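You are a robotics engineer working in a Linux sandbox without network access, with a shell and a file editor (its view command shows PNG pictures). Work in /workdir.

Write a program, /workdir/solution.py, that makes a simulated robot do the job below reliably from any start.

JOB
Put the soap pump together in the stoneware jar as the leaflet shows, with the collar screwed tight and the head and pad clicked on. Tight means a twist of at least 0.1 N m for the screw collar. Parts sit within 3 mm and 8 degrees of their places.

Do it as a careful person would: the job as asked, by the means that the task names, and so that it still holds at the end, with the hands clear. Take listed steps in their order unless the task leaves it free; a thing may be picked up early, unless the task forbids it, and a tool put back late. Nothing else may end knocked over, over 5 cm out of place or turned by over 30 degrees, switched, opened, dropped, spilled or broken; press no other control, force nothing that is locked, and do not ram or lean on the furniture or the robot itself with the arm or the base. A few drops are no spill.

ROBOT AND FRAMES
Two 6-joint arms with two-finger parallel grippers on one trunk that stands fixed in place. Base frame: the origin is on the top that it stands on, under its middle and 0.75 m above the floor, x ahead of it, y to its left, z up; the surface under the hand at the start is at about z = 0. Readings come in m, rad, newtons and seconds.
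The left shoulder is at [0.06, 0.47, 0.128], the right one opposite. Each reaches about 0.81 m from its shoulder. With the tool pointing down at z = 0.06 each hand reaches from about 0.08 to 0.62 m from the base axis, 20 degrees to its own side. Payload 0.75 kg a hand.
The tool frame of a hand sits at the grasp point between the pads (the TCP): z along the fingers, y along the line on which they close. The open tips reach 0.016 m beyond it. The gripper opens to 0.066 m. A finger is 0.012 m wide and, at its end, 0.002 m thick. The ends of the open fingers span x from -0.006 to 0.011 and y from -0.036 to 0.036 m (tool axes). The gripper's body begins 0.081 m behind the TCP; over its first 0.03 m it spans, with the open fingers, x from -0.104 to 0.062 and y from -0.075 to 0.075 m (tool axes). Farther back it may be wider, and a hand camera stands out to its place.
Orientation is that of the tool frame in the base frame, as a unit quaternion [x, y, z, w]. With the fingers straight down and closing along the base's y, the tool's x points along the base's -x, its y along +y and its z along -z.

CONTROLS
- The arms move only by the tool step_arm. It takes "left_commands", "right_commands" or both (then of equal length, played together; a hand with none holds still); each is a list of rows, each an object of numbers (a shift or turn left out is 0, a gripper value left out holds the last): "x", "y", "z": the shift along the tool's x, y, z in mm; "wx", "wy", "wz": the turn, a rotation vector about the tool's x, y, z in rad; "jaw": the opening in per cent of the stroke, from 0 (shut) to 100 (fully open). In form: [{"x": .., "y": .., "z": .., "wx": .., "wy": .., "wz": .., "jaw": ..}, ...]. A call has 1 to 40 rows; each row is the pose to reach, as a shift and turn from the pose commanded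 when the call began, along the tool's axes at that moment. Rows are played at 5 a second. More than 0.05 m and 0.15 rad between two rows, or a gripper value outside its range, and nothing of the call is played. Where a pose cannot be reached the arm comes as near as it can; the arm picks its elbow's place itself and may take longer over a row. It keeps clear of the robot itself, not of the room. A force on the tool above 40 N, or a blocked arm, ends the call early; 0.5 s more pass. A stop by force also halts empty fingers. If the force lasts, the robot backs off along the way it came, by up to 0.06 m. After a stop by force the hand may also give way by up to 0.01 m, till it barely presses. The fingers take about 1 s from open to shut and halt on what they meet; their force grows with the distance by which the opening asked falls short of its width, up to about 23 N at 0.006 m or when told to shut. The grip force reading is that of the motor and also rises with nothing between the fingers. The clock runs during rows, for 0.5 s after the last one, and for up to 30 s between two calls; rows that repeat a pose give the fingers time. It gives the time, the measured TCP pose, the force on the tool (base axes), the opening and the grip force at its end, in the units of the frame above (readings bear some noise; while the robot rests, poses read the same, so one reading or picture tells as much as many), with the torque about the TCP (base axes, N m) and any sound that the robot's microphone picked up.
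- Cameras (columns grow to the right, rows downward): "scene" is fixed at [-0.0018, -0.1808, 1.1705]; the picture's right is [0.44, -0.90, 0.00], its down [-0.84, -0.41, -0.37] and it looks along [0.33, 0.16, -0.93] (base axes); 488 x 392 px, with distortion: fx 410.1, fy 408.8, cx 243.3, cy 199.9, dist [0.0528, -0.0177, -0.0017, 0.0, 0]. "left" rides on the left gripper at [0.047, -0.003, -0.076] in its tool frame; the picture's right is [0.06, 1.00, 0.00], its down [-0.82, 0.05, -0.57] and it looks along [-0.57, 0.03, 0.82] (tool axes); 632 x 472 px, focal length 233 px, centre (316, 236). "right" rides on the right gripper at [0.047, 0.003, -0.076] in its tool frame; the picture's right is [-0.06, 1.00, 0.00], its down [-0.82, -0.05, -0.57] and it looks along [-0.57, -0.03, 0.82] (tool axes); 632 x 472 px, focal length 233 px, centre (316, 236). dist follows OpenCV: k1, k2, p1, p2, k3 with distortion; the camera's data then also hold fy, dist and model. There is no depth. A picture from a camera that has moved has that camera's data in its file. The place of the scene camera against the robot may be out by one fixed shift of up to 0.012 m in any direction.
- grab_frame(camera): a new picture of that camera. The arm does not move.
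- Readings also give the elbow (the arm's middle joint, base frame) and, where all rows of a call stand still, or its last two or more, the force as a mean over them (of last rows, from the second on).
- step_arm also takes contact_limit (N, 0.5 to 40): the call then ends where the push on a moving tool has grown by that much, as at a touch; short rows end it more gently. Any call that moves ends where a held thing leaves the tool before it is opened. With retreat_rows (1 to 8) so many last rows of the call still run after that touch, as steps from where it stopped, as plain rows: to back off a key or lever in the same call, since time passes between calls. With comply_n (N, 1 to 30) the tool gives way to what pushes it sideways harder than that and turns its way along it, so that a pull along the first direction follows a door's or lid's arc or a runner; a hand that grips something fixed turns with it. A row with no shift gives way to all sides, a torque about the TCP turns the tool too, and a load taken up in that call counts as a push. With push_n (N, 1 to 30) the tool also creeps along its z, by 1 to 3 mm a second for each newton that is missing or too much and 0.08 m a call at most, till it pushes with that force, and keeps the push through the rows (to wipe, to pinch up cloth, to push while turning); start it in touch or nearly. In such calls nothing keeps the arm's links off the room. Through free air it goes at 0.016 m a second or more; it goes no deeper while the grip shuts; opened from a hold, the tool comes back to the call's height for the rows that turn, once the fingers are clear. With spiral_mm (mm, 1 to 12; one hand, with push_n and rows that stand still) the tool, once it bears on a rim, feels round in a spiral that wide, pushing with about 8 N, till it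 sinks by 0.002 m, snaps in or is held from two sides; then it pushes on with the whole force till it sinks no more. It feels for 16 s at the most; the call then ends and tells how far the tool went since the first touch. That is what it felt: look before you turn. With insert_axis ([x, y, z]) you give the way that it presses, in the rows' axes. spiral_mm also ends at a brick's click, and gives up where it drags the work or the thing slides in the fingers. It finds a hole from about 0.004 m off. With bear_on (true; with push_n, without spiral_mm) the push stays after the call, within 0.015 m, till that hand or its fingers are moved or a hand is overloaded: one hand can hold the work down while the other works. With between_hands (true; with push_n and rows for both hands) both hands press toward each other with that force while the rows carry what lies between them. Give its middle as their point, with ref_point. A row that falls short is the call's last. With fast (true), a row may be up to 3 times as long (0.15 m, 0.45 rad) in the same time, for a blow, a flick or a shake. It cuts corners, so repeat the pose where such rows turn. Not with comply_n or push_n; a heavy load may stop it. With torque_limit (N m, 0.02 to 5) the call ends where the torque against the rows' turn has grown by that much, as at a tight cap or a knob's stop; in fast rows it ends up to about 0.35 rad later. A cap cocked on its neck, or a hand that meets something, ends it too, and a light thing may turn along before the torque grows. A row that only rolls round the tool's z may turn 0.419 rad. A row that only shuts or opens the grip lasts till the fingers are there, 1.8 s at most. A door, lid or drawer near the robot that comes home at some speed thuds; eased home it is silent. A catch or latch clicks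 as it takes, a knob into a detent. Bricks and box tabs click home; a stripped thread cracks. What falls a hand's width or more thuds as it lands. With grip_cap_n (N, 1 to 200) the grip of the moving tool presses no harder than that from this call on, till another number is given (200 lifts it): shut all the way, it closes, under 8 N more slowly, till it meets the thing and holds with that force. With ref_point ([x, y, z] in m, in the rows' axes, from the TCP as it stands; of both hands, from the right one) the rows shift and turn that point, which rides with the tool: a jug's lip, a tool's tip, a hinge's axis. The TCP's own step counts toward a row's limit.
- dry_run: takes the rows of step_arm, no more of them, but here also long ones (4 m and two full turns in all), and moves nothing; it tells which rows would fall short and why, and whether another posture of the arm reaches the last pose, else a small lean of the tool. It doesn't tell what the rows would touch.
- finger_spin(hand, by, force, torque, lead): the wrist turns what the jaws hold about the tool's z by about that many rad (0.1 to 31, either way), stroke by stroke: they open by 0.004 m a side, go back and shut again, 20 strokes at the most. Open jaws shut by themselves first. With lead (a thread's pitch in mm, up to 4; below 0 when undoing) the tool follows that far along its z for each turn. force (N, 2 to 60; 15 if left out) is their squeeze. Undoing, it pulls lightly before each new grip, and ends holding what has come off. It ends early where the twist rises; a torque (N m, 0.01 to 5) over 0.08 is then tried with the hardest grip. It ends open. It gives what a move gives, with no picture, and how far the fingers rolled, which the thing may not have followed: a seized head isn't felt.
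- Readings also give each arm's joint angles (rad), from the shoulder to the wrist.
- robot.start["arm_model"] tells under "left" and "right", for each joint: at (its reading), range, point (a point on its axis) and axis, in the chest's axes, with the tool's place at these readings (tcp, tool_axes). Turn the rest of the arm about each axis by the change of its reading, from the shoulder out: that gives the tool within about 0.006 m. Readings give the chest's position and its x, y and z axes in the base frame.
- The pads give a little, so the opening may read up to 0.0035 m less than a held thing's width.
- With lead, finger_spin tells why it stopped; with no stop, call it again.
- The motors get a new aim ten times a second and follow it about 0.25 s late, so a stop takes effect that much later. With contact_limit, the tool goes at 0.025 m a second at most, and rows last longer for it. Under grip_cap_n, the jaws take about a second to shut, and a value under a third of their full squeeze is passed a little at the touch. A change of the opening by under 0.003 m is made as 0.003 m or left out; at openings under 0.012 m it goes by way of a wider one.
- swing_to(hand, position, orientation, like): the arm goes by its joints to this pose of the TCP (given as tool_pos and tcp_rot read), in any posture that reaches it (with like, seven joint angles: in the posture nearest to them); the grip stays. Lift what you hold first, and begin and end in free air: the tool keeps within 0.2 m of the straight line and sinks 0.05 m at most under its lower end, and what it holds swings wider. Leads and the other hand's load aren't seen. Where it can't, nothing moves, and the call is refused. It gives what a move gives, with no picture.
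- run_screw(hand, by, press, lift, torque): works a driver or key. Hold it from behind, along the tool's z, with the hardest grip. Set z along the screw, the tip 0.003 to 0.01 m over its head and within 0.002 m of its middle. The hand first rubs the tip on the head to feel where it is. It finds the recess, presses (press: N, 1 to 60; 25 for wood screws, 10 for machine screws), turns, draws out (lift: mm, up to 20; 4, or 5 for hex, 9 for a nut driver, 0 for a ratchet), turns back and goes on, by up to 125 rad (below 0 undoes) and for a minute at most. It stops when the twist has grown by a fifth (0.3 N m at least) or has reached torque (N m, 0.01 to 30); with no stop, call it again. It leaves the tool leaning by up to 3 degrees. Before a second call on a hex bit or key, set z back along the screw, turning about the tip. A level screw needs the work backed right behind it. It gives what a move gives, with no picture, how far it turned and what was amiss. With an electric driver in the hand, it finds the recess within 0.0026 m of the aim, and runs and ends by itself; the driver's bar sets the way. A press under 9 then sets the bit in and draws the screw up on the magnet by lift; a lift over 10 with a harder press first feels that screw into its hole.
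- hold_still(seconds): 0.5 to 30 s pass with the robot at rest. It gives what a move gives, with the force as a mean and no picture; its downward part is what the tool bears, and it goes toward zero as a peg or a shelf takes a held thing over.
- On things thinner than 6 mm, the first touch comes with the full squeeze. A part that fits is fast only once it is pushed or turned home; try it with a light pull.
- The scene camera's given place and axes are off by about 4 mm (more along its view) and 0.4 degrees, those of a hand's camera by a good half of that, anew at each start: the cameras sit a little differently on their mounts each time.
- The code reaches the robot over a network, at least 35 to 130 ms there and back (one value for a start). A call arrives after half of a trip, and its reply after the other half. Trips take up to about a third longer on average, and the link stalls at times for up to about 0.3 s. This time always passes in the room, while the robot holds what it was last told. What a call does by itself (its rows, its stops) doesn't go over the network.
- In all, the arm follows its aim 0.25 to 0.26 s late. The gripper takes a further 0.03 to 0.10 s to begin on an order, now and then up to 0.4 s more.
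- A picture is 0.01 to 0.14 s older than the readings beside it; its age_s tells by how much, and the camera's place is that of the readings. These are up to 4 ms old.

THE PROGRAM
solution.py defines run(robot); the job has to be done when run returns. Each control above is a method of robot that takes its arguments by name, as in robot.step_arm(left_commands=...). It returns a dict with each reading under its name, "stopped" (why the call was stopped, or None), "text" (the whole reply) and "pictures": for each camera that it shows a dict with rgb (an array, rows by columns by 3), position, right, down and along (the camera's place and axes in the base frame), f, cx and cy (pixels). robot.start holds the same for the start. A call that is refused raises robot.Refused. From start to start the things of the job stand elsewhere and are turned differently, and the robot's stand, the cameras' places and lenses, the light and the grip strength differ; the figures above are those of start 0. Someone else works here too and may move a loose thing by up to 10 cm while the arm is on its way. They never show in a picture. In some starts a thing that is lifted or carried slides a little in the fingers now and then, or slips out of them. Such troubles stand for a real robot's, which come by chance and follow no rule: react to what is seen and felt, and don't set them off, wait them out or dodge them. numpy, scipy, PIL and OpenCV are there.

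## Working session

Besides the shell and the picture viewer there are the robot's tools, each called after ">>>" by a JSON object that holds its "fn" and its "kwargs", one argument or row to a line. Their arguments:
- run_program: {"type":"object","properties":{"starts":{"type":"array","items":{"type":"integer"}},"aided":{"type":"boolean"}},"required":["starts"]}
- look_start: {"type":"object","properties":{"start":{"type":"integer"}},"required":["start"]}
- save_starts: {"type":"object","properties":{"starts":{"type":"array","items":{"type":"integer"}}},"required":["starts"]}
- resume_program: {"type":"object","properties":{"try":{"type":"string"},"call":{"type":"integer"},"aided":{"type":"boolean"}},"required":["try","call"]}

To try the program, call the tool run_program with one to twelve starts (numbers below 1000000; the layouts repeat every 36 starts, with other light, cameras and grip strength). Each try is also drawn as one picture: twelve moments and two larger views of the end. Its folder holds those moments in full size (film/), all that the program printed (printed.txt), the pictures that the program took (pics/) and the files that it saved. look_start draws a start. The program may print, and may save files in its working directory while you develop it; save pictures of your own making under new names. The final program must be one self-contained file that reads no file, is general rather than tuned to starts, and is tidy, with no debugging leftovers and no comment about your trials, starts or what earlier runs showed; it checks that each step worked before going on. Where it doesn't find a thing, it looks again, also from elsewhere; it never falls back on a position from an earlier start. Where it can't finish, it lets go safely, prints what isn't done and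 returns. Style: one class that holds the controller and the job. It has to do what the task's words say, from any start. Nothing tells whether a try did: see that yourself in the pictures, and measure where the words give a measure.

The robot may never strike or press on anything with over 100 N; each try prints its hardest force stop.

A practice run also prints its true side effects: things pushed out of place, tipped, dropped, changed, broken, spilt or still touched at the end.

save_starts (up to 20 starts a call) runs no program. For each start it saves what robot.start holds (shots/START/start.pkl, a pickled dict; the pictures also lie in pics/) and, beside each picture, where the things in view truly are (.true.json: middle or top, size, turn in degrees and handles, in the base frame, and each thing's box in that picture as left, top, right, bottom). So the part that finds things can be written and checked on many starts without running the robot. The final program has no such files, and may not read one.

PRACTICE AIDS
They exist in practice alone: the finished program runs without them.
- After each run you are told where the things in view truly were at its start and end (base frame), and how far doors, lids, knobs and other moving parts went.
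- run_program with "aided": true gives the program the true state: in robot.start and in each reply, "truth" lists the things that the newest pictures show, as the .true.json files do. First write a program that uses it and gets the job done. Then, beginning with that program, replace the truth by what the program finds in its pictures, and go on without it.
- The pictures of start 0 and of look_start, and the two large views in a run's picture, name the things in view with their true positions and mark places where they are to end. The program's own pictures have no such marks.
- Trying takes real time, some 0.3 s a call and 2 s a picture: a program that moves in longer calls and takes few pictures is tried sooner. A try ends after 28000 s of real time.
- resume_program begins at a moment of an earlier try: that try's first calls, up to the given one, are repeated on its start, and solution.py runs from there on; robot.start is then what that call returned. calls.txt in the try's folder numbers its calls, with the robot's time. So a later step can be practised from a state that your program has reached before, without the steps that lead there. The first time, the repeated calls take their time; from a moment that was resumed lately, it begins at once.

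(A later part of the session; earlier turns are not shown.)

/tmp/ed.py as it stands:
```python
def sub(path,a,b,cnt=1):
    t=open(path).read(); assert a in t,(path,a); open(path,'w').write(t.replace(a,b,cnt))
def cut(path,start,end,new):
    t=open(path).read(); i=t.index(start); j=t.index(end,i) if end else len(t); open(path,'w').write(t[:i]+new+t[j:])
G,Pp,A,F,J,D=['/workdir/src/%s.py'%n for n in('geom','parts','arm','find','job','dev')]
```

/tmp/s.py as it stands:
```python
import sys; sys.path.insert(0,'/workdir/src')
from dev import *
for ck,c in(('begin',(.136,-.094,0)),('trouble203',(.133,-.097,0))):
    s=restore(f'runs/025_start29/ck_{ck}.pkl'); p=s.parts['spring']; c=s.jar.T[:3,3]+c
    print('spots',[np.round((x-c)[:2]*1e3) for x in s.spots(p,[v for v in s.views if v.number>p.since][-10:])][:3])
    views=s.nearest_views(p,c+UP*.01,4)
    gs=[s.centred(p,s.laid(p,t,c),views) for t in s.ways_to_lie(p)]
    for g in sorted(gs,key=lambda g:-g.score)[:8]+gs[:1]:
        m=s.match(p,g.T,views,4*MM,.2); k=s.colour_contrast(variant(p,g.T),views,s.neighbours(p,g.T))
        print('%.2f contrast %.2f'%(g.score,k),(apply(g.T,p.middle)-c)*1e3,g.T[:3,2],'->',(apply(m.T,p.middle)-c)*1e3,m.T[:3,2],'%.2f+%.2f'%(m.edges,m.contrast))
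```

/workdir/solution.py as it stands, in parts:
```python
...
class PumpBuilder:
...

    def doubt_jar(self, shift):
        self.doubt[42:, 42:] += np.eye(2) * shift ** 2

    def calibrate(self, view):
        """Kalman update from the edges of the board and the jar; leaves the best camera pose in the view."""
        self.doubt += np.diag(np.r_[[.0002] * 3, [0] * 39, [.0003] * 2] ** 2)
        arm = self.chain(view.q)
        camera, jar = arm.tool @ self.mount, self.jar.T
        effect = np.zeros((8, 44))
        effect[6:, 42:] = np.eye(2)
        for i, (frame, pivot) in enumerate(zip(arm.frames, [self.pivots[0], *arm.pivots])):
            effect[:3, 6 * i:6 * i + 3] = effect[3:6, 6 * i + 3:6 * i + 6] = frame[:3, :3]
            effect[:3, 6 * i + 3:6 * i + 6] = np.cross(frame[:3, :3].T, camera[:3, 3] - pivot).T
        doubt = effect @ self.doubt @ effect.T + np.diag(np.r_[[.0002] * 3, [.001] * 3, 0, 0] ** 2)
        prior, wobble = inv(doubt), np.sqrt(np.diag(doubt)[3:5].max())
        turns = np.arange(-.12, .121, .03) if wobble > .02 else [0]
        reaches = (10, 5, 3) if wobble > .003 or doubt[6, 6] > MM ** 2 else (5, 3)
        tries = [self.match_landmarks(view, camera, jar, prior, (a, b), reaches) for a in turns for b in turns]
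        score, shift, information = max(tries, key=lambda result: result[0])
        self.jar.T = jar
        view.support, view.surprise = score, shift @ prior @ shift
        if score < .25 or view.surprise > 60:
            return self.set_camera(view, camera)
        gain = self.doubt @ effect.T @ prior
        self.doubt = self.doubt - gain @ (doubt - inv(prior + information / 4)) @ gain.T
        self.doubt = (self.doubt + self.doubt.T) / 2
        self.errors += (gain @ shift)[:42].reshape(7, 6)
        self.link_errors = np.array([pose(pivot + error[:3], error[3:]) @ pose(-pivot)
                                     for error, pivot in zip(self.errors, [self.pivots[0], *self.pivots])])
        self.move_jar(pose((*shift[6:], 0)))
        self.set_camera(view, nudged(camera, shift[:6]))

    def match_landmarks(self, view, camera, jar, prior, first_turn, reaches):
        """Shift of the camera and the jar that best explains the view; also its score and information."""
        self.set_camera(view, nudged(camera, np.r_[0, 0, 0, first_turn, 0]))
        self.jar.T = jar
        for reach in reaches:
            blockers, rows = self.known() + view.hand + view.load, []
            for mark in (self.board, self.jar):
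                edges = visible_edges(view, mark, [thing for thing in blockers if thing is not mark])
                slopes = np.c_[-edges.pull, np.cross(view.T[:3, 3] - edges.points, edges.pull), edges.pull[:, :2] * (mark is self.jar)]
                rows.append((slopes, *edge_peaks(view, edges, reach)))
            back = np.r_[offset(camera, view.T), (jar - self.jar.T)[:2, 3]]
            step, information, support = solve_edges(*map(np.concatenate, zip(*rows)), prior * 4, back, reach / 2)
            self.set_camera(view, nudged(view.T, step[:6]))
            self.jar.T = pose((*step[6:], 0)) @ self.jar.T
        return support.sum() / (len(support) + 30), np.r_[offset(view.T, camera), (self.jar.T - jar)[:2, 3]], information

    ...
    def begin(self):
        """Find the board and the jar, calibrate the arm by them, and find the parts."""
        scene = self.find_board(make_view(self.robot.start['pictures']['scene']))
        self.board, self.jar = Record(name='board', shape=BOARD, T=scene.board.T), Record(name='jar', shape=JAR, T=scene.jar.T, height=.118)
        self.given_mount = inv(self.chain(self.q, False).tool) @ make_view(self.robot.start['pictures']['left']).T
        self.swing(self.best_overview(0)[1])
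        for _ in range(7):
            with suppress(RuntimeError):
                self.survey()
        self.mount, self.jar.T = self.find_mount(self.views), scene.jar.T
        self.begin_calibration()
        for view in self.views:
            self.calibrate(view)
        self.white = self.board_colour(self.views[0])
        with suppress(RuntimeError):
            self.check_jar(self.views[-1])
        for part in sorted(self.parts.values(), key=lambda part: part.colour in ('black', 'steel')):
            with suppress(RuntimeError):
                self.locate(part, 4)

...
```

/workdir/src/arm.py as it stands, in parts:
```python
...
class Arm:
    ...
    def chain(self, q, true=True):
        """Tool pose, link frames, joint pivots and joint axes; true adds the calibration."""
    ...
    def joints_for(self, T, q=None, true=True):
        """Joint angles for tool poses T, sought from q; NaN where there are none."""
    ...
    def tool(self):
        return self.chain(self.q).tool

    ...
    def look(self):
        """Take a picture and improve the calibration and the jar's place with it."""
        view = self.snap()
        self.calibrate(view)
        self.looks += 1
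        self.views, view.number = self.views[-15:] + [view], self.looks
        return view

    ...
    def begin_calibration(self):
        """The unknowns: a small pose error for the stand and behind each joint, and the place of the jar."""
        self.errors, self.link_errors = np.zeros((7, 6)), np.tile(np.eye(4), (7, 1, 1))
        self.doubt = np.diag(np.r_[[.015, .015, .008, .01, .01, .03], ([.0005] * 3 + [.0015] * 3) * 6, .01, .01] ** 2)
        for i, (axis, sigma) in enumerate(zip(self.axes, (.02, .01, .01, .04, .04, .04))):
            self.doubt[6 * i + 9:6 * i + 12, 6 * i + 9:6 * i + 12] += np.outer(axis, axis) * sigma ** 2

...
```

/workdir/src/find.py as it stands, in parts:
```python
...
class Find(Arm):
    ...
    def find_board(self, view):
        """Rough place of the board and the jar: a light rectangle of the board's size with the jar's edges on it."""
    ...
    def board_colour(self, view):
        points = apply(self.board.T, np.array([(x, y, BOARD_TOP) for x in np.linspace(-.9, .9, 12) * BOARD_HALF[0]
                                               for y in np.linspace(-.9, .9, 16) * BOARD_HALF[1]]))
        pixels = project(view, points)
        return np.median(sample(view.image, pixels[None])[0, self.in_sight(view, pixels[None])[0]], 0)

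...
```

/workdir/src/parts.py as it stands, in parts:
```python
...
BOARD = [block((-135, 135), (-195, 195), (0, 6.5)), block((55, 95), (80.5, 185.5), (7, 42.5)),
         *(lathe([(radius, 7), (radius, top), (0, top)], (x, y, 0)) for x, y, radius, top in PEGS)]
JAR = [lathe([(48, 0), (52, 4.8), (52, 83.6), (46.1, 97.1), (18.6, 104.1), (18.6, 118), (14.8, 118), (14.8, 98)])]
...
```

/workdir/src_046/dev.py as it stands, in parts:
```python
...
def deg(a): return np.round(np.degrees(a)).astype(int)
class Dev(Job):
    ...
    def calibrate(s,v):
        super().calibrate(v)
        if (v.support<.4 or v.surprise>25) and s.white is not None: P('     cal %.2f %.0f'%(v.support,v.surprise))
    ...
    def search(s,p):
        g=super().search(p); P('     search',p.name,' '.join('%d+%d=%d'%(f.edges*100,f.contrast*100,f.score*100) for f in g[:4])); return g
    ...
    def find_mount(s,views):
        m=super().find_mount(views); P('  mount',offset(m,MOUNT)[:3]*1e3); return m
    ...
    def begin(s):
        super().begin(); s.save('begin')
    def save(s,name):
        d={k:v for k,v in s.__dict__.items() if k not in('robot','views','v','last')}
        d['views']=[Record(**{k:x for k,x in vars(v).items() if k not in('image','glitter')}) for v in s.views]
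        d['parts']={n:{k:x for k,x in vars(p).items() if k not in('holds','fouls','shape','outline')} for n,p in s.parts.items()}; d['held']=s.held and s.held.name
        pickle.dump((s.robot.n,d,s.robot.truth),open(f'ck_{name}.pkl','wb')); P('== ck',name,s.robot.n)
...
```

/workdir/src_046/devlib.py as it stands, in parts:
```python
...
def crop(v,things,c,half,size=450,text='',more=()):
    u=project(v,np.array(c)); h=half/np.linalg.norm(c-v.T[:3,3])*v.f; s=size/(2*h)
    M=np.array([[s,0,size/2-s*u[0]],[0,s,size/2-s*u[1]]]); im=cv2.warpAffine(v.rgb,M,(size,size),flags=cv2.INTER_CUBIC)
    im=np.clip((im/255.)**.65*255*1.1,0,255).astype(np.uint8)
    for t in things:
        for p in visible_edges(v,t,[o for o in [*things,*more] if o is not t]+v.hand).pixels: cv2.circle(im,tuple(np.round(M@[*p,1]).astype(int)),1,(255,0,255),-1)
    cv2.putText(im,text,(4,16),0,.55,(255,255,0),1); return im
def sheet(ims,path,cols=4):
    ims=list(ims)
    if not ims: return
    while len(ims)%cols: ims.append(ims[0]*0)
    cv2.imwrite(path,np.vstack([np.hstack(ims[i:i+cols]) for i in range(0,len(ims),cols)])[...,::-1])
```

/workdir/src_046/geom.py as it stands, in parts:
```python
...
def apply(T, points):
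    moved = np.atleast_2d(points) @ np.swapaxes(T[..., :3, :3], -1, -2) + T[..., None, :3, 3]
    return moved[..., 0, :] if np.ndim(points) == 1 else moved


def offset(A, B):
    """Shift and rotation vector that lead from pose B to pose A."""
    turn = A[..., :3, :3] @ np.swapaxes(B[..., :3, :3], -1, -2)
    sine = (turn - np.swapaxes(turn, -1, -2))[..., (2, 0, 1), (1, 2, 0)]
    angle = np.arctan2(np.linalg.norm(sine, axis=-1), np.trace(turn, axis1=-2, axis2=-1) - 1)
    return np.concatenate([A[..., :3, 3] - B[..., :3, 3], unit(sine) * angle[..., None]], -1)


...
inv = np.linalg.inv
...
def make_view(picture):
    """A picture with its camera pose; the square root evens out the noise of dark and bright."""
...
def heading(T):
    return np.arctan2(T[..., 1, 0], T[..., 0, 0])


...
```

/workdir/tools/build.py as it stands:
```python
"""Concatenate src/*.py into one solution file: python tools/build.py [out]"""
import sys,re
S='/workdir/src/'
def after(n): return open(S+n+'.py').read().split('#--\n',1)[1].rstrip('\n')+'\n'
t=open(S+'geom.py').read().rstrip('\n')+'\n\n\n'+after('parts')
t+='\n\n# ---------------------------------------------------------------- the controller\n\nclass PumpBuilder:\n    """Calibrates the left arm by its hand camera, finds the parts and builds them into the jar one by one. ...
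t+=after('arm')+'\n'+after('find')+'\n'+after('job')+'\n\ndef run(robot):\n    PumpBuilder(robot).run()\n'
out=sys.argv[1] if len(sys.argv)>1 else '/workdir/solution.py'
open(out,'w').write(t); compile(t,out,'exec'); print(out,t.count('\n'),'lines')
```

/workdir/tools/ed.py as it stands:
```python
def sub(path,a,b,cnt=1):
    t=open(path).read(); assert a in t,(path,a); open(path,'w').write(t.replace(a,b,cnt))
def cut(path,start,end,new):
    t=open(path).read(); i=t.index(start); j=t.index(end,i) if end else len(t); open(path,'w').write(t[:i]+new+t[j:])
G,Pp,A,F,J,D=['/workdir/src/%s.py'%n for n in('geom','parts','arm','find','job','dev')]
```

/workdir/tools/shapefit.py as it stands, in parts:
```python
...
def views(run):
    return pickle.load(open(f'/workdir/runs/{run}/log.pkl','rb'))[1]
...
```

View /workdir/view/s2024.png

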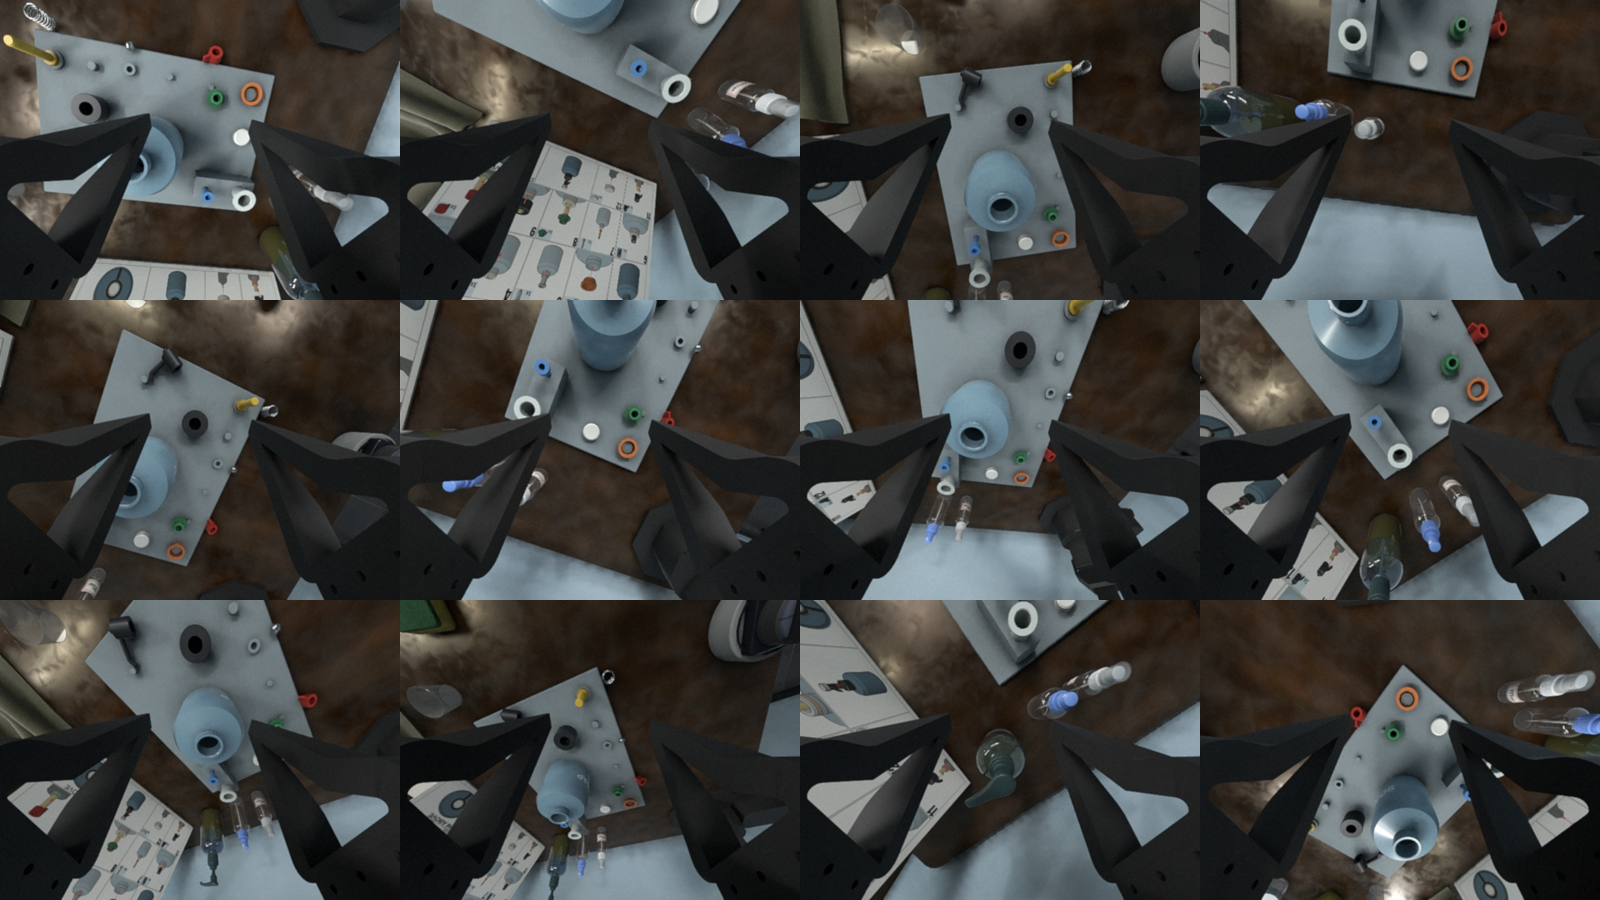

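```bash
cd /workdir; cat > tools/replay.py <<'EOF'
"""offline replay of the first looks of a real run: python tools/replay.py rundir start"""
import sys,glob; sys.path.insert(0,'/workdir/src')
from dev import *
from PIL import Image
def load(run,start):
    st=pickle.load(open('/workdir/shots/%s/start.pkl'%start,'rb'))
    pics=[]
    for f in sorted(glob.glob(run+'/pics/*_left.png'))[1:]:
        d=json.load(open(f[:-3]+'json')); d['rgb']=np.array(Image.open(f).convert('RGB')); d['n']=f[-12:-9]; pics.append(d)
    class R:
        Refused=KeyError
        def grab_frame(s,camera): return dict(pictures=dict(left=pics.pop(0)),text='')
    R.start=st
    class S(Dev):
        def swing(s,q): s.q=q
        def travel(s,T,q=None): pass
        def snap(s):
            s.q=s.joints_for(make_view(pics[0]).T@inv(s.given_mount),None,False); return super().snap()
    return S(R()),pics
if __name__=='__main__':
    s,pics=load(sys.argv[1],sys.argv[2]); s.t0=time.time()
    scene=s.find_board(make_view(s.robot.start['pictures']['scene']))
    print('board',scene.board.T[:3,3]*1e3,deg(heading(scene.board.T)),'%.2f'%scene.board.score,'jar',scene.jar.T[:3,3]*1e3,'%.2f'%scene.jar.score)
    s.board,s.jar=Record(name='board',shape=BOARD,T=scene.board.T),Record(name='jar',shape=JAR,T=scene.jar.T,height=.118)
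    s.given_mount=inv(s.chain(s.q,False).tool)@make_view(s.robot.start['pictures']['left']).T
    for _ in range(7): v=s.look(); print('%.2f/%.0f'%(v.support,v.surprise),end=' ')
    print()
    s.mount,s.jar.T=s.find_mount(s.views),scene.jar.T; s.begin_calibration()
    for v in s.views: s.calibrate(v); print('%.2f/%.0f'%(v.support,v.surprise),end=' ')
    s.white=s.board_colour(s.views[0]); print('white',s.white,'jar',s.jar.T[:3,3]*1e3)
    s.search(s.parts['seal'])
    sheet([crop(v,[s.jar],s.board.T[:3,3],.2,390,'',[s.board]) for v in s.views],'/workdir/view/replay.png',4)
    s.save('/tmp/x') if 0 else None
EOF
export OMP_NUM_THREADS=1 OPENBLAS_NUM_THREADS=1; time python tools/replay.py runs/047_start2024 2024; cat src/devlib.py | head -36
```

```text
board [369.7 174.2   0. ] 0 0.82 jar [388.2 175.2   7. ] 0.49
0.29/4 0.12/4 0.10/2 0.17/1 0.09/2 0.17/5 0.14/6 
  mount [-0.5 -0.6  0.9]
0.29/4 0.12/3 0.10/2 0.17/1 0.08/2 0.17/4 0.14/6 white [176.3 183.9 187.1] jar [387.3 163.1   7. ]
     search seal 29+15=36 6+9=4
import pickle,time,os,sys
from geom import *
np.set_printoptions(precision=1,suppress=True,linewidth=200)
NAMES=dict(seal='neck seal',barrel='pump barrel',tube='dip tube',ball='valve ball',spring='pump spring',piston='piston',guide='guide ring',collar='screw collar',sleeve='lock sleeve',head='spout head',pad='thumb pad')
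class Rec:
    """robot wrapper which counts and logs calls"""
    def __init__(s,robot,n=0): s.r=robot; s.start=robot.start; s.Refused=robot.Refused; s.n=n; s.log=[]; s.truth={}; s.tt(robot.start)
    def tt(s,r):
        for t in r.get('truth') or []: s.truth[t['name']]=t
    def __getattr__(s,k):
        def f(**a):
            s.n+=1; r=getattr(s.r,k)(**a); s.tt(r); s.log.append((s.n,k,a,{x:y for x,y in r.items() if x not in('pictures','truth')}))
            L=[l for l in r['text'].split('\n') if not l.startswith(('time','left_','right_','chest','left joints','right joints','stops so far'))]
            if k!='grab_frame' and (L or r.get('stopped')): print('   [%d %s]'%(s.n,k),r.get('stopped'),L)
            return r
        return f
def checkpoint(job,name):
    d={k:v for k,v in job.__dict__.items() if k not in('robot','views')}; d['views']=job.views[-3:]
    pickle.dump((job.robot.n,d,job.robot.truth),open(f'ck_{name}.pkl','wb')); print('== checkpoint',name,'call',job.robot.n)
def restore(cls,robot,path):
    n,d,t=pickle.load(open(path,'rb')); j=object.__new__(cls); j.__dict__.update(d); j.robot=Rec(robot,n); j.robot.truth.update(t); j.ims=[]
    import parts
    for k,p in j.parts.items(): p.shape=parts.SHAPES[k]
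    return j
def crop(v,things,c,half,size=450,text='',more=()):
    u=project(v,np.array(c)); h=half/np.linalg.norm(c-v.T[:3,3])*v.f; s=size/(2*h)
    M=np.array([[s,0,size/2-s*u[0]],[0,s,size/2-s*u[1]]]); im=cv2.warpAffine(v.rgb,M,(size,size),flags=cv2.INTER_CUBIC)
    im=np.clip((im/255.)**.65*255*1.1,0,255).astype(np.uint8)
    for t in things:
        for p in visible_edges(v,t,[o for o in [*things,*more] if o is not t]+v.hand).pixels: cv2.circle(im,tuple(np.round(M@[*p,1]).astype(int)),1,(255,0,255),-1)
    cv2.putText(im,text,(4,16),0,.55,(255,255,0),1); return im
def sheet(ims,path,cols=4):
    ims=list(ims)
    if not ims: return
    while len(ims)%cols: ims.append(ims[0]*0)
    cv2.imwrite(path,np.vstack([np.hstack(ims[i:i+cols]) for i in range(0,len(ims),cols)])[...,::-1])
real	0m19.399s
user	0m17.702s
sys	0m0.776s
```

View /workdir/view/replay.png

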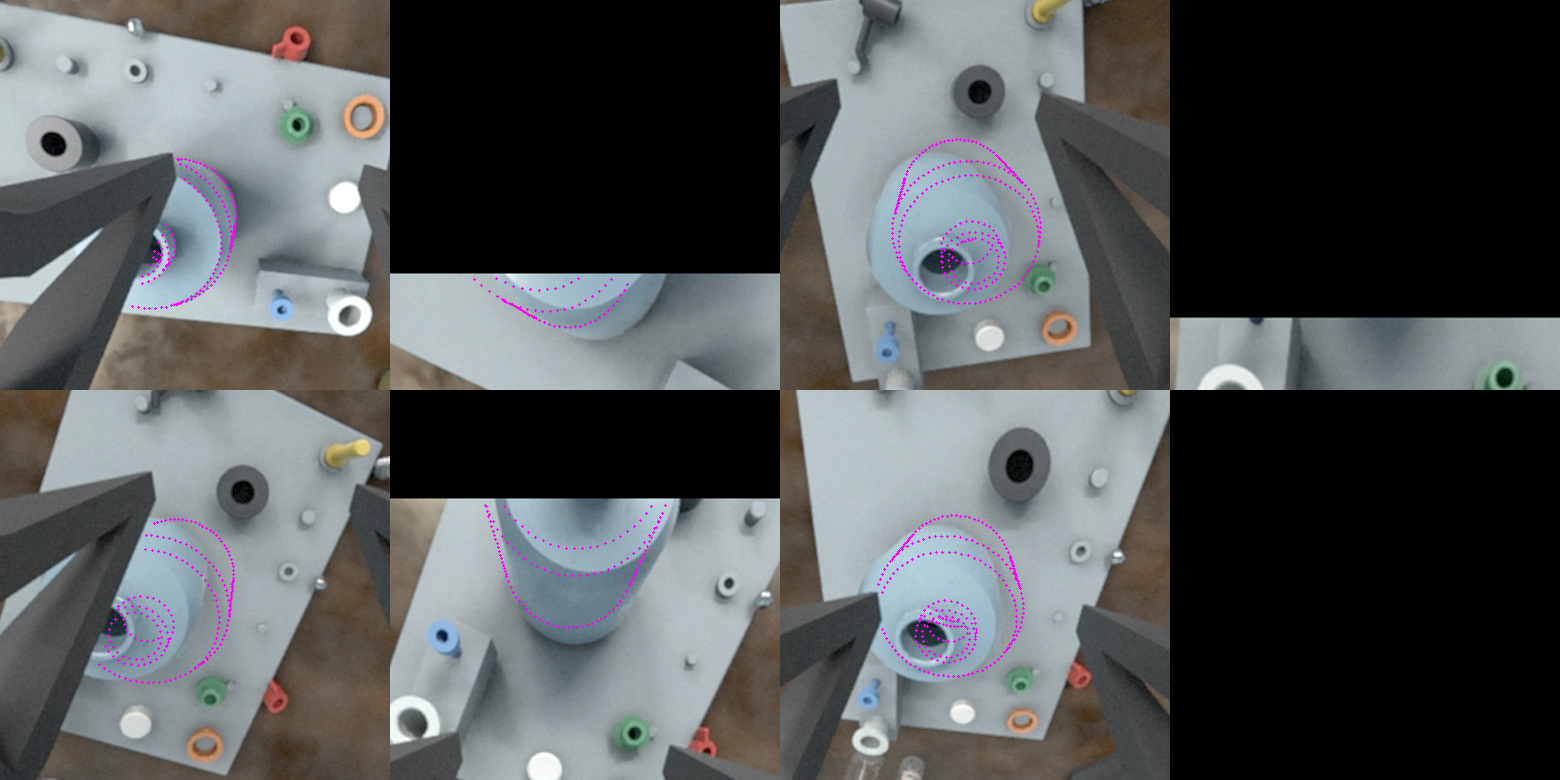

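```bash
cd /workdir; cat > /tmp/t2.py <<'EOF'
import sys; sys.path.insert(0,'/workdir/tools')
from replay import *
import dev; dev.P=lambda *a:None
s,pics=load('runs/047_start2024',2024); s.t0=time.time()
scene=s.find_board(make_view(s.robot.start['pictures']['scene']))
s.board,s.jar=Record(name='board',shape=BOARD,T=scene.board.T),Record(name='jar',shape=JAR,T=scene.jar.T,height=.118)
s.given_mount=inv(s.chain(s.q,False).tool)@make_view(s.robot.start['pictures']['left']).T
for _ in range(7): v=s.look()
s.mount=s.find_mount(s.views)
for k in range(7):
    s.jar.T=scene.jar.T; s.begin_calibration(); t=time.time()
    for v in s.views[k:]+s.views[:k]: s.calibrate(v); print('%.2f/%.0f'%(v.support,v.surprise),end=' ')
    o=[offset(v.T,s.chain(v.q,False).tool@s.mount) for v in s.views]
    print('| v0',o[0][:3]*1e3,np.degrees(o[0][3:]),'v2',o[2][:3]*1e3,np.degrees(o[2][3:]),'%.1fs'%(time.time()-t))
EOF
export OMP_NUM_THREADS=1 OPENBLAS_NUM_THREADS=1; python /tmp/t2.py & 
cat > /tmp/t3.py <<'EOF'
import sys,glob,pickle; sys.path.insert(0,'/workdir/src')
from dev import *
for f in sorted(glob.glob('/workdir/runs/0[34]*/ck_begin.pkl')):
    n,d,t=pickle.load(open(f,'rb')); print(f.split('/')[3],' '.join('%.2f'%v.support for v in d['views'][:9]))
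EOF
python /tmp/t3.py; wait; grep -h "  cal " runs/04[0-6]*/log.txt | sort | uniq -c | sort -k3 | head -40
```

```text
031_start36 0.66 0.64 0.63 0.64 0.64 0.66 0.63
031_start48 0.63 0.63 0.60 0.63 0.61 0.68 0.66 0.65 0.56
031_start50 0.63 0.66 0.62 0.68 0.62 0.66 0.65 0.62
031_start51 0.64 0.69 0.62 0.60 0.62 0.66 0.66
041_start19 0.69 0.71 0.67 0.69 0.67 0.70 0.70
041_start21 0.66 0.64 0.64 0.65 0.66 0.71 0.68
041_start4 0.62 0.64 0.63 0.62 0.61 0.65 0.63 0.71
041_start48 0.64 0.65 0.61 0.62 0.61 0.67 0.66
042_start13 0.63 0.63 0.62 0.62 0.62 0.64 0.63
042_start21 0.65 0.63 0.64 0.64 0.65 0.70 0.68
042_start4 0.63 0.65 0.63 0.61 0.67 0.68 0.61
042_start6 0.69 0.68 0.66 0.68 0.67 0.69 0.66
044_start10 0.61 0.61 0.59 0.57 0.58 0.65 0.61
044_start2 0.66 0.67 0.63 0.66 0.64 0.72 0.65
044_start40 0.65 0.63 0.64 0.66 0.68 0.67 0.63
044_start57 0.64 0.69 0.64 0.66 0.65 0.69 0.67
046_start11 0.64 0.64 0.60 0.65 0.60 0.67 0.64 0.48 0.69
046_start17 0.65 0.63 0.62 0.62 0.63 0.69 0.63
046_start20 0.69 0.70 0.64 0.68 0.65 0.69 0.70 0.50
046_start23 0.64 0.67 0.63 0.63 0.64 0.68 0.63
046_start28 0.60 0.65 0.60 0.59 0.61 0.62 0.65
046_start34 0.64 0.64 0.64 0.67 0.62 0.62 0.66
0.29/4 0.12/3 0.10/2 0.17/1 0.08/2 0.17/4 0.14/6 | v0 [15.3 -7.  -1.6] [ 2.6  0.4 -0. ] v2 [15.3 -7.4 -6.1] [ 2.4  0.2 -0.1] 4.0s
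0.52/5 0.44/3 0.53/2 0.55/1 0.48/1 0.45/6 0.48/3 | v0 [10.   0.4  1. ] [2.3 0.2 5.5] v2 [14.7  3.4  0.1] [0.7 2.4 5.4] 2.8s
0.59/4 0.33/1 0.64/2 0.56/63 0.60/9 0.60/4 0.64/7 | v0 [10.4  0.7  0.9] [2.2 0.3 5.5] v2 [15.   4.1  0.3] [0.6 2.5 5.4] 3.9s
0.38/3 0.24/3 0.52/17 0.58/23 0.59/6 0.62/3 0.58/5 | v0 [9.4 0.2 0.9] [2.3 0.1 5.4] v2 [14.   3.8  0.2] [0.6 2.4 5.3] 2.7s
0.65/4 0.59/5 0.60/1 0.61/3 0.64/0 0.59/0 0.53/1 | v0 [10.   0.5  0.9] [2.2 0.2 5.5] v2 [14.8  4.1  0.4] [0.6 2.5 5.4] 3.8s
0.49/4 0.50/48 0.57/29 0.40/2 0.56/28 0.50/12 0.62/4 | v0 [12.4  2.1  1.1] [2.  0.6 5.5] v2 [17.   5.8  0.7] [0.4 2.8 5.4] 3.4s
0.60/4 0.60/4 0.65/2 0.59/1 0.53/1 0.65/0 0.59/1 | v0 [9.9 0.8 0.9] [2.2 0.2 5.5] v2 [15.   4.2  0.4] [0.6 2.5 5.4] 3.9s
      3      cal 0.00 0
      1      cal 0.36 0
      1      cal 0.56 25
```

```bash
cd /workdir; for d in runs/047*; do echo $d $(stat -c %y $d/solution.py | cut -c12-19) $(stat -c %y $d/film.png | cut -c12-19); done; cat > /tmp/e2.py <<'EOF'
import sys; sys.path.insert(0,'/workdir/tools')
from ed import *
sub(A,'''        turns = np.arange(-.12, .121, .03) if wobble > .02 else [0]
''','''        turns, needed = (np.arange(-.12, .121, .03), .45) if wobble > .02 else ([0], .25)
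''')
sub(A,'''        tries = [self.match_landmarks(view, camera, jar, prior, (a, b), reaches) for a in turns for b in turns]
''','''        tries = [self.match_landmarks(view, camera, jar, prior, (a, b, c), reaches) for a in turns for b in turns for c in turns[::2]]
''')
sub(A,"if score < .25 or view.surprise > 60:","if score < needed or view.surprise > 60:")
sub(A,"np.r_[0, 0, 0, first_turn, 0]","np.r_[0, 0, 0, first_turn]")
sub(A,'''    def doubt_jar(self, shift):''','''    def calibrate_anew(self, jar):
        """Calibrate from scratch by the views so far; while they match badly, begin with another of them."""
        for first in range(len(self.views)):
            self.jar.T = jar
            self.begin_calibration()
            for view in self.views[first:] + self.views[:first]:
                self.calibrate(view)
            if np.mean([view.support for view in self.views]) > .57 - .015 * first:
                return

    def doubt_jar(self, shift):''')
sub(J,'''        self.mount, self.jar.T = self.find_mount(self.views), scene.jar.T
        self.begin_calibration()
        for view in self.views:
            self.calibrate(view)
''','''        self.mount = self.find_mount(self.views)
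        self.calibrate_anew(scene.jar.T)
''')
EOF
python /tmp/e2.py; export OMP_NUM_THREADS=1 OPENBLAS_NUM_THREADS=1; python /tmp/t2.py
```

```text
runs/047_start2024 01:36:54 00:00:00
runs/047_start2025 01:36:55 00:00:00
runs/047_start2032 01:36:54 00:00:00
runs/047_start2034 01:36:55 00:00:00
0.61/4 0.65/4 0.59/2 0.53/0 0.65/0 0.58/1 0.60/1 | v0 [10.3  1.   1. ] [2.2 0.2 5.5] v2 [15.1  4.3  0.4] [0.5 2.5 5.4] 18.2s
0.65/4 0.60/3 0.52/0 0.65/1 0.59/2 0.60/1 0.60/2 | v0 [10.2  0.5  0.9] [2.2 0.2 5.5] v2 [15.1  4.1  0.3] [0.6 2.5 5.4] 13.7s
0.60/4 0.32/1 0.64/1 0.56/65 0.60/8 0.60/5 0.64/7 | v0 [10.4  0.7  0.8] [2.2 0.3 5.5] v2 [15.   4.   0.2] [0.6 2.5 5.4] 19.1s
0.53/5 0.51/2 0.47/2 0.42/2 0.48/5 0.56/0 0.43/1 | v0 [10.3  0.3  1. ] [2.3 0.2 5.5] v2 [15.1  4.4  0.6] [0.5 2.5 5.4] 12.3s
0.65/4 0.59/5 0.60/1 0.61/3 0.64/0 0.59/0 0.53/1 | v0 [10.   0.5  0.9] [2.2 0.2 5.5] v2 [14.8  4.1  0.4] [0.6 2.5 5.4] 16.4s
0.59/4 0.60/4 0.60/3 0.64/1 0.59/1 0.52/0 0.65/0 | v0 [10.1  0.7  0.9] [2.2 0.2 5.5] v2 [14.9  4.2  0.4] [0.6 2.5 5.4] 15.1s
0.61/4 0.60/4 0.65/2 0.59/1 0.53/1 0.65/0 0.58/1 | v0 [9.9 0.9 0.9] [2.2 0.2 5.5] v2 [15.   4.2  0.4] [0.6 2.5 5.4] 16.5s
```

>>> {"fn": "save_starts", "kwargs": {
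  "starts": [2025,2032,2034]
}}

```text
shots/2025: start.pkl, pics/000_scene.true.json, pics/000_right.true.json, pics/000_left.true.json
shots/2032: start.pkl, pics/000_scene.true.json, pics/000_right.true.json, pics/000_left.true.json
shots/2034: start.pkl, pics/000_scene.true.json, pics/000_right.true.json, pics/000_left.true.json
```

```bash
cd /workdir; cat > /tmp/t4.py <<'EOF'
import sys; sys.path.insert(0,'/workdir/tools')
from replay import *
import dev; dev.P=lambda *a:None
for st in sys.argv[1:]:
    s,pics=load('runs/047_start'+st,st); s.t0=time.time()
    s.locate=lambda *a:None; s.save=lambda n:None
    s.begin(); print(st,' '.join('%.2f'%v.support for v in s.views),'%.0fs'%(time.time()-s.t0),np.degrees(offset(s.views[0].T,s.chain(s.views[0].q,False).tool@s.mount)[3:]))
    out=[]
    for n in ('seal','ball','spring','sleeve'):
        g=s.search(s.parts[n]); out.append('%s %s %.2f'%(n,np.round((apply(g[0].T,s.parts[n].middle)-s.jar.T[:3,3])[:2]*1e3+(380,170)),g[0].score) if g else n+' none')
    print('   ',' | '.join(out),flush=True)
EOF
export OMP_NUM_THREADS=1 OPENBLAS_NUM_THREADS=1; python /tmp/t4.py 2024 2025 > /tmp/a.txt 2>&1 & python /tmp/t4.py 2032 2034 > /tmp/b.txt 2>&1; wait; cat /tmp/a.txt /tmp/b.txt
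cat > tools/ends.py <<'EOF'
"""last hand pictures of runs, cropped to the jar: python tools/ends.py rundirs"""
import sys,glob
from PIL import Image,ImageDraw
ds=sys.argv[1:]; W=Image.new('RGB',(400*min(len(ds),4),300*2*((len(ds)+3)//4)))
for i,d in enumerate(ds):
    fs=sorted(glob.glob(d+'/pics/*_left.png'),key=lambda f:int(f.split('/')[-1].split('_')[0]))
    a=Image.open(fs[-1]).crop((156,0,476,240)).resize((400,300)); ImageDraw.Draw(a).text((4,4),d[-4:],fill=(255,255,0)); W.paste(a,(i%4*400,i//4*600))
    f=sorted(glob.glob(d+'/film/*'))
    b=Image.open(d+'/film.png'); b=b.crop((1020,420,1180,540)).resize((400,300),Image.BICUBIC); W.paste(b,(i%4*400,i//4*600+300))
W.save('/workdir/view/ends.png')
EOF
python tools/ends.py runs/047*
```

```text
2024 0.61 0.65 0.59 0.53 0.65 0.58 0.60 42s [2.2 0.2 5.5]
    seal [265. 325.] 0.98 | ball [227. 119.] 0.72 | spring [213.  -7.] 0.78 | sleeve [218. 249.] 0.93
2025 0.62 0.62 0.62 0.59 0.59 0.64 0.64 38s [-3.4  0.6 -4. ]
    seal [265. 325.] 0.99 | ball [276. 250.] 0.73 | spring [392. 305.] 0.78 | sleeve [274. 152.] 0.97
2032 0.63 0.65 0.62 0.63 0.60 0.67 0.64 41s [-3.4  2.  -1.1]
    seal [265. 325.] 1.01 | ball [232. 126.] 0.79 | spring [484. 174.] 0.84 | sleeve [273. 210.] 1.00
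2034 0.64 0.66 0.62 0.66 0.65 0.66 0.64 39s [ 1.3 -0.4 -1.4]
    seal [265. 325.] 0.95 | ball [228. 172.] 0.78 | spring [489.  91.] 0.99 | sleeve [212.  95.] 1.11
```

View /workdir/view/ends.png

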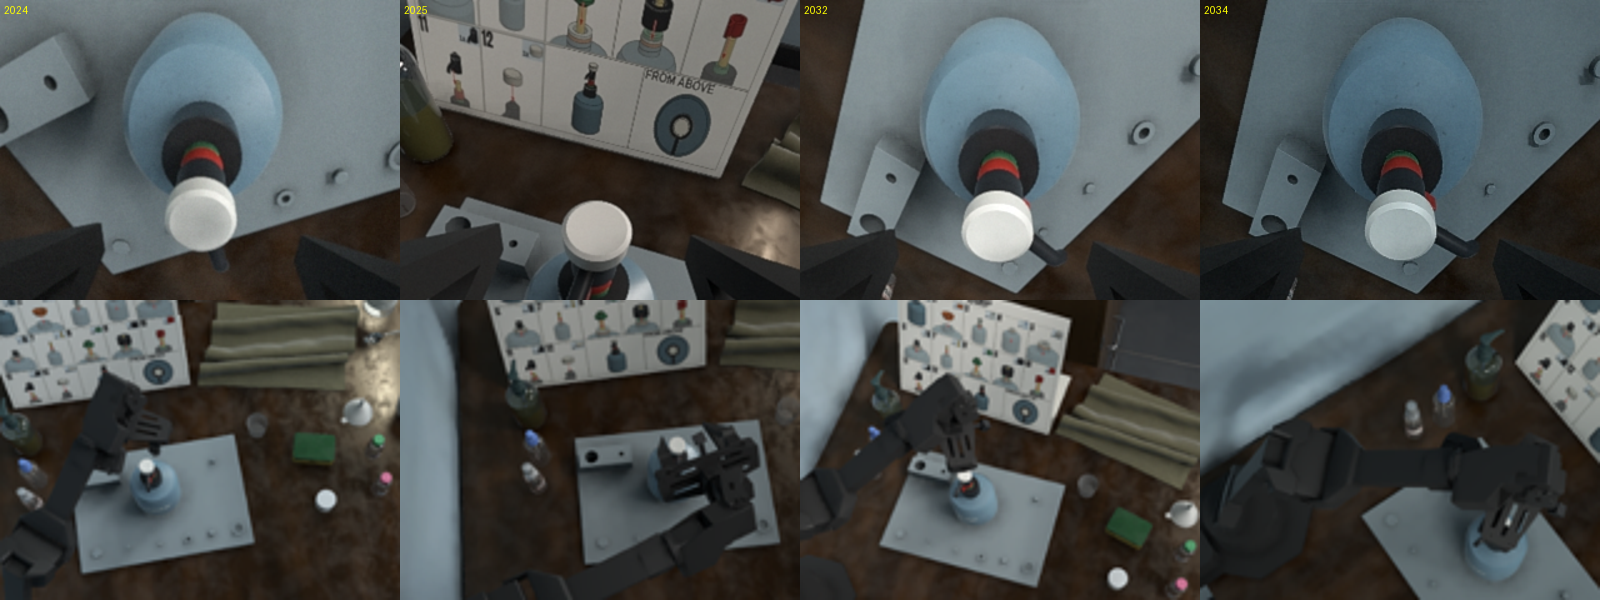

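```bash
cd /workdir; python tools/build.py; cp solution.py candidate_048.py
```

```text
/workdir/solution.py 1711 lines
```

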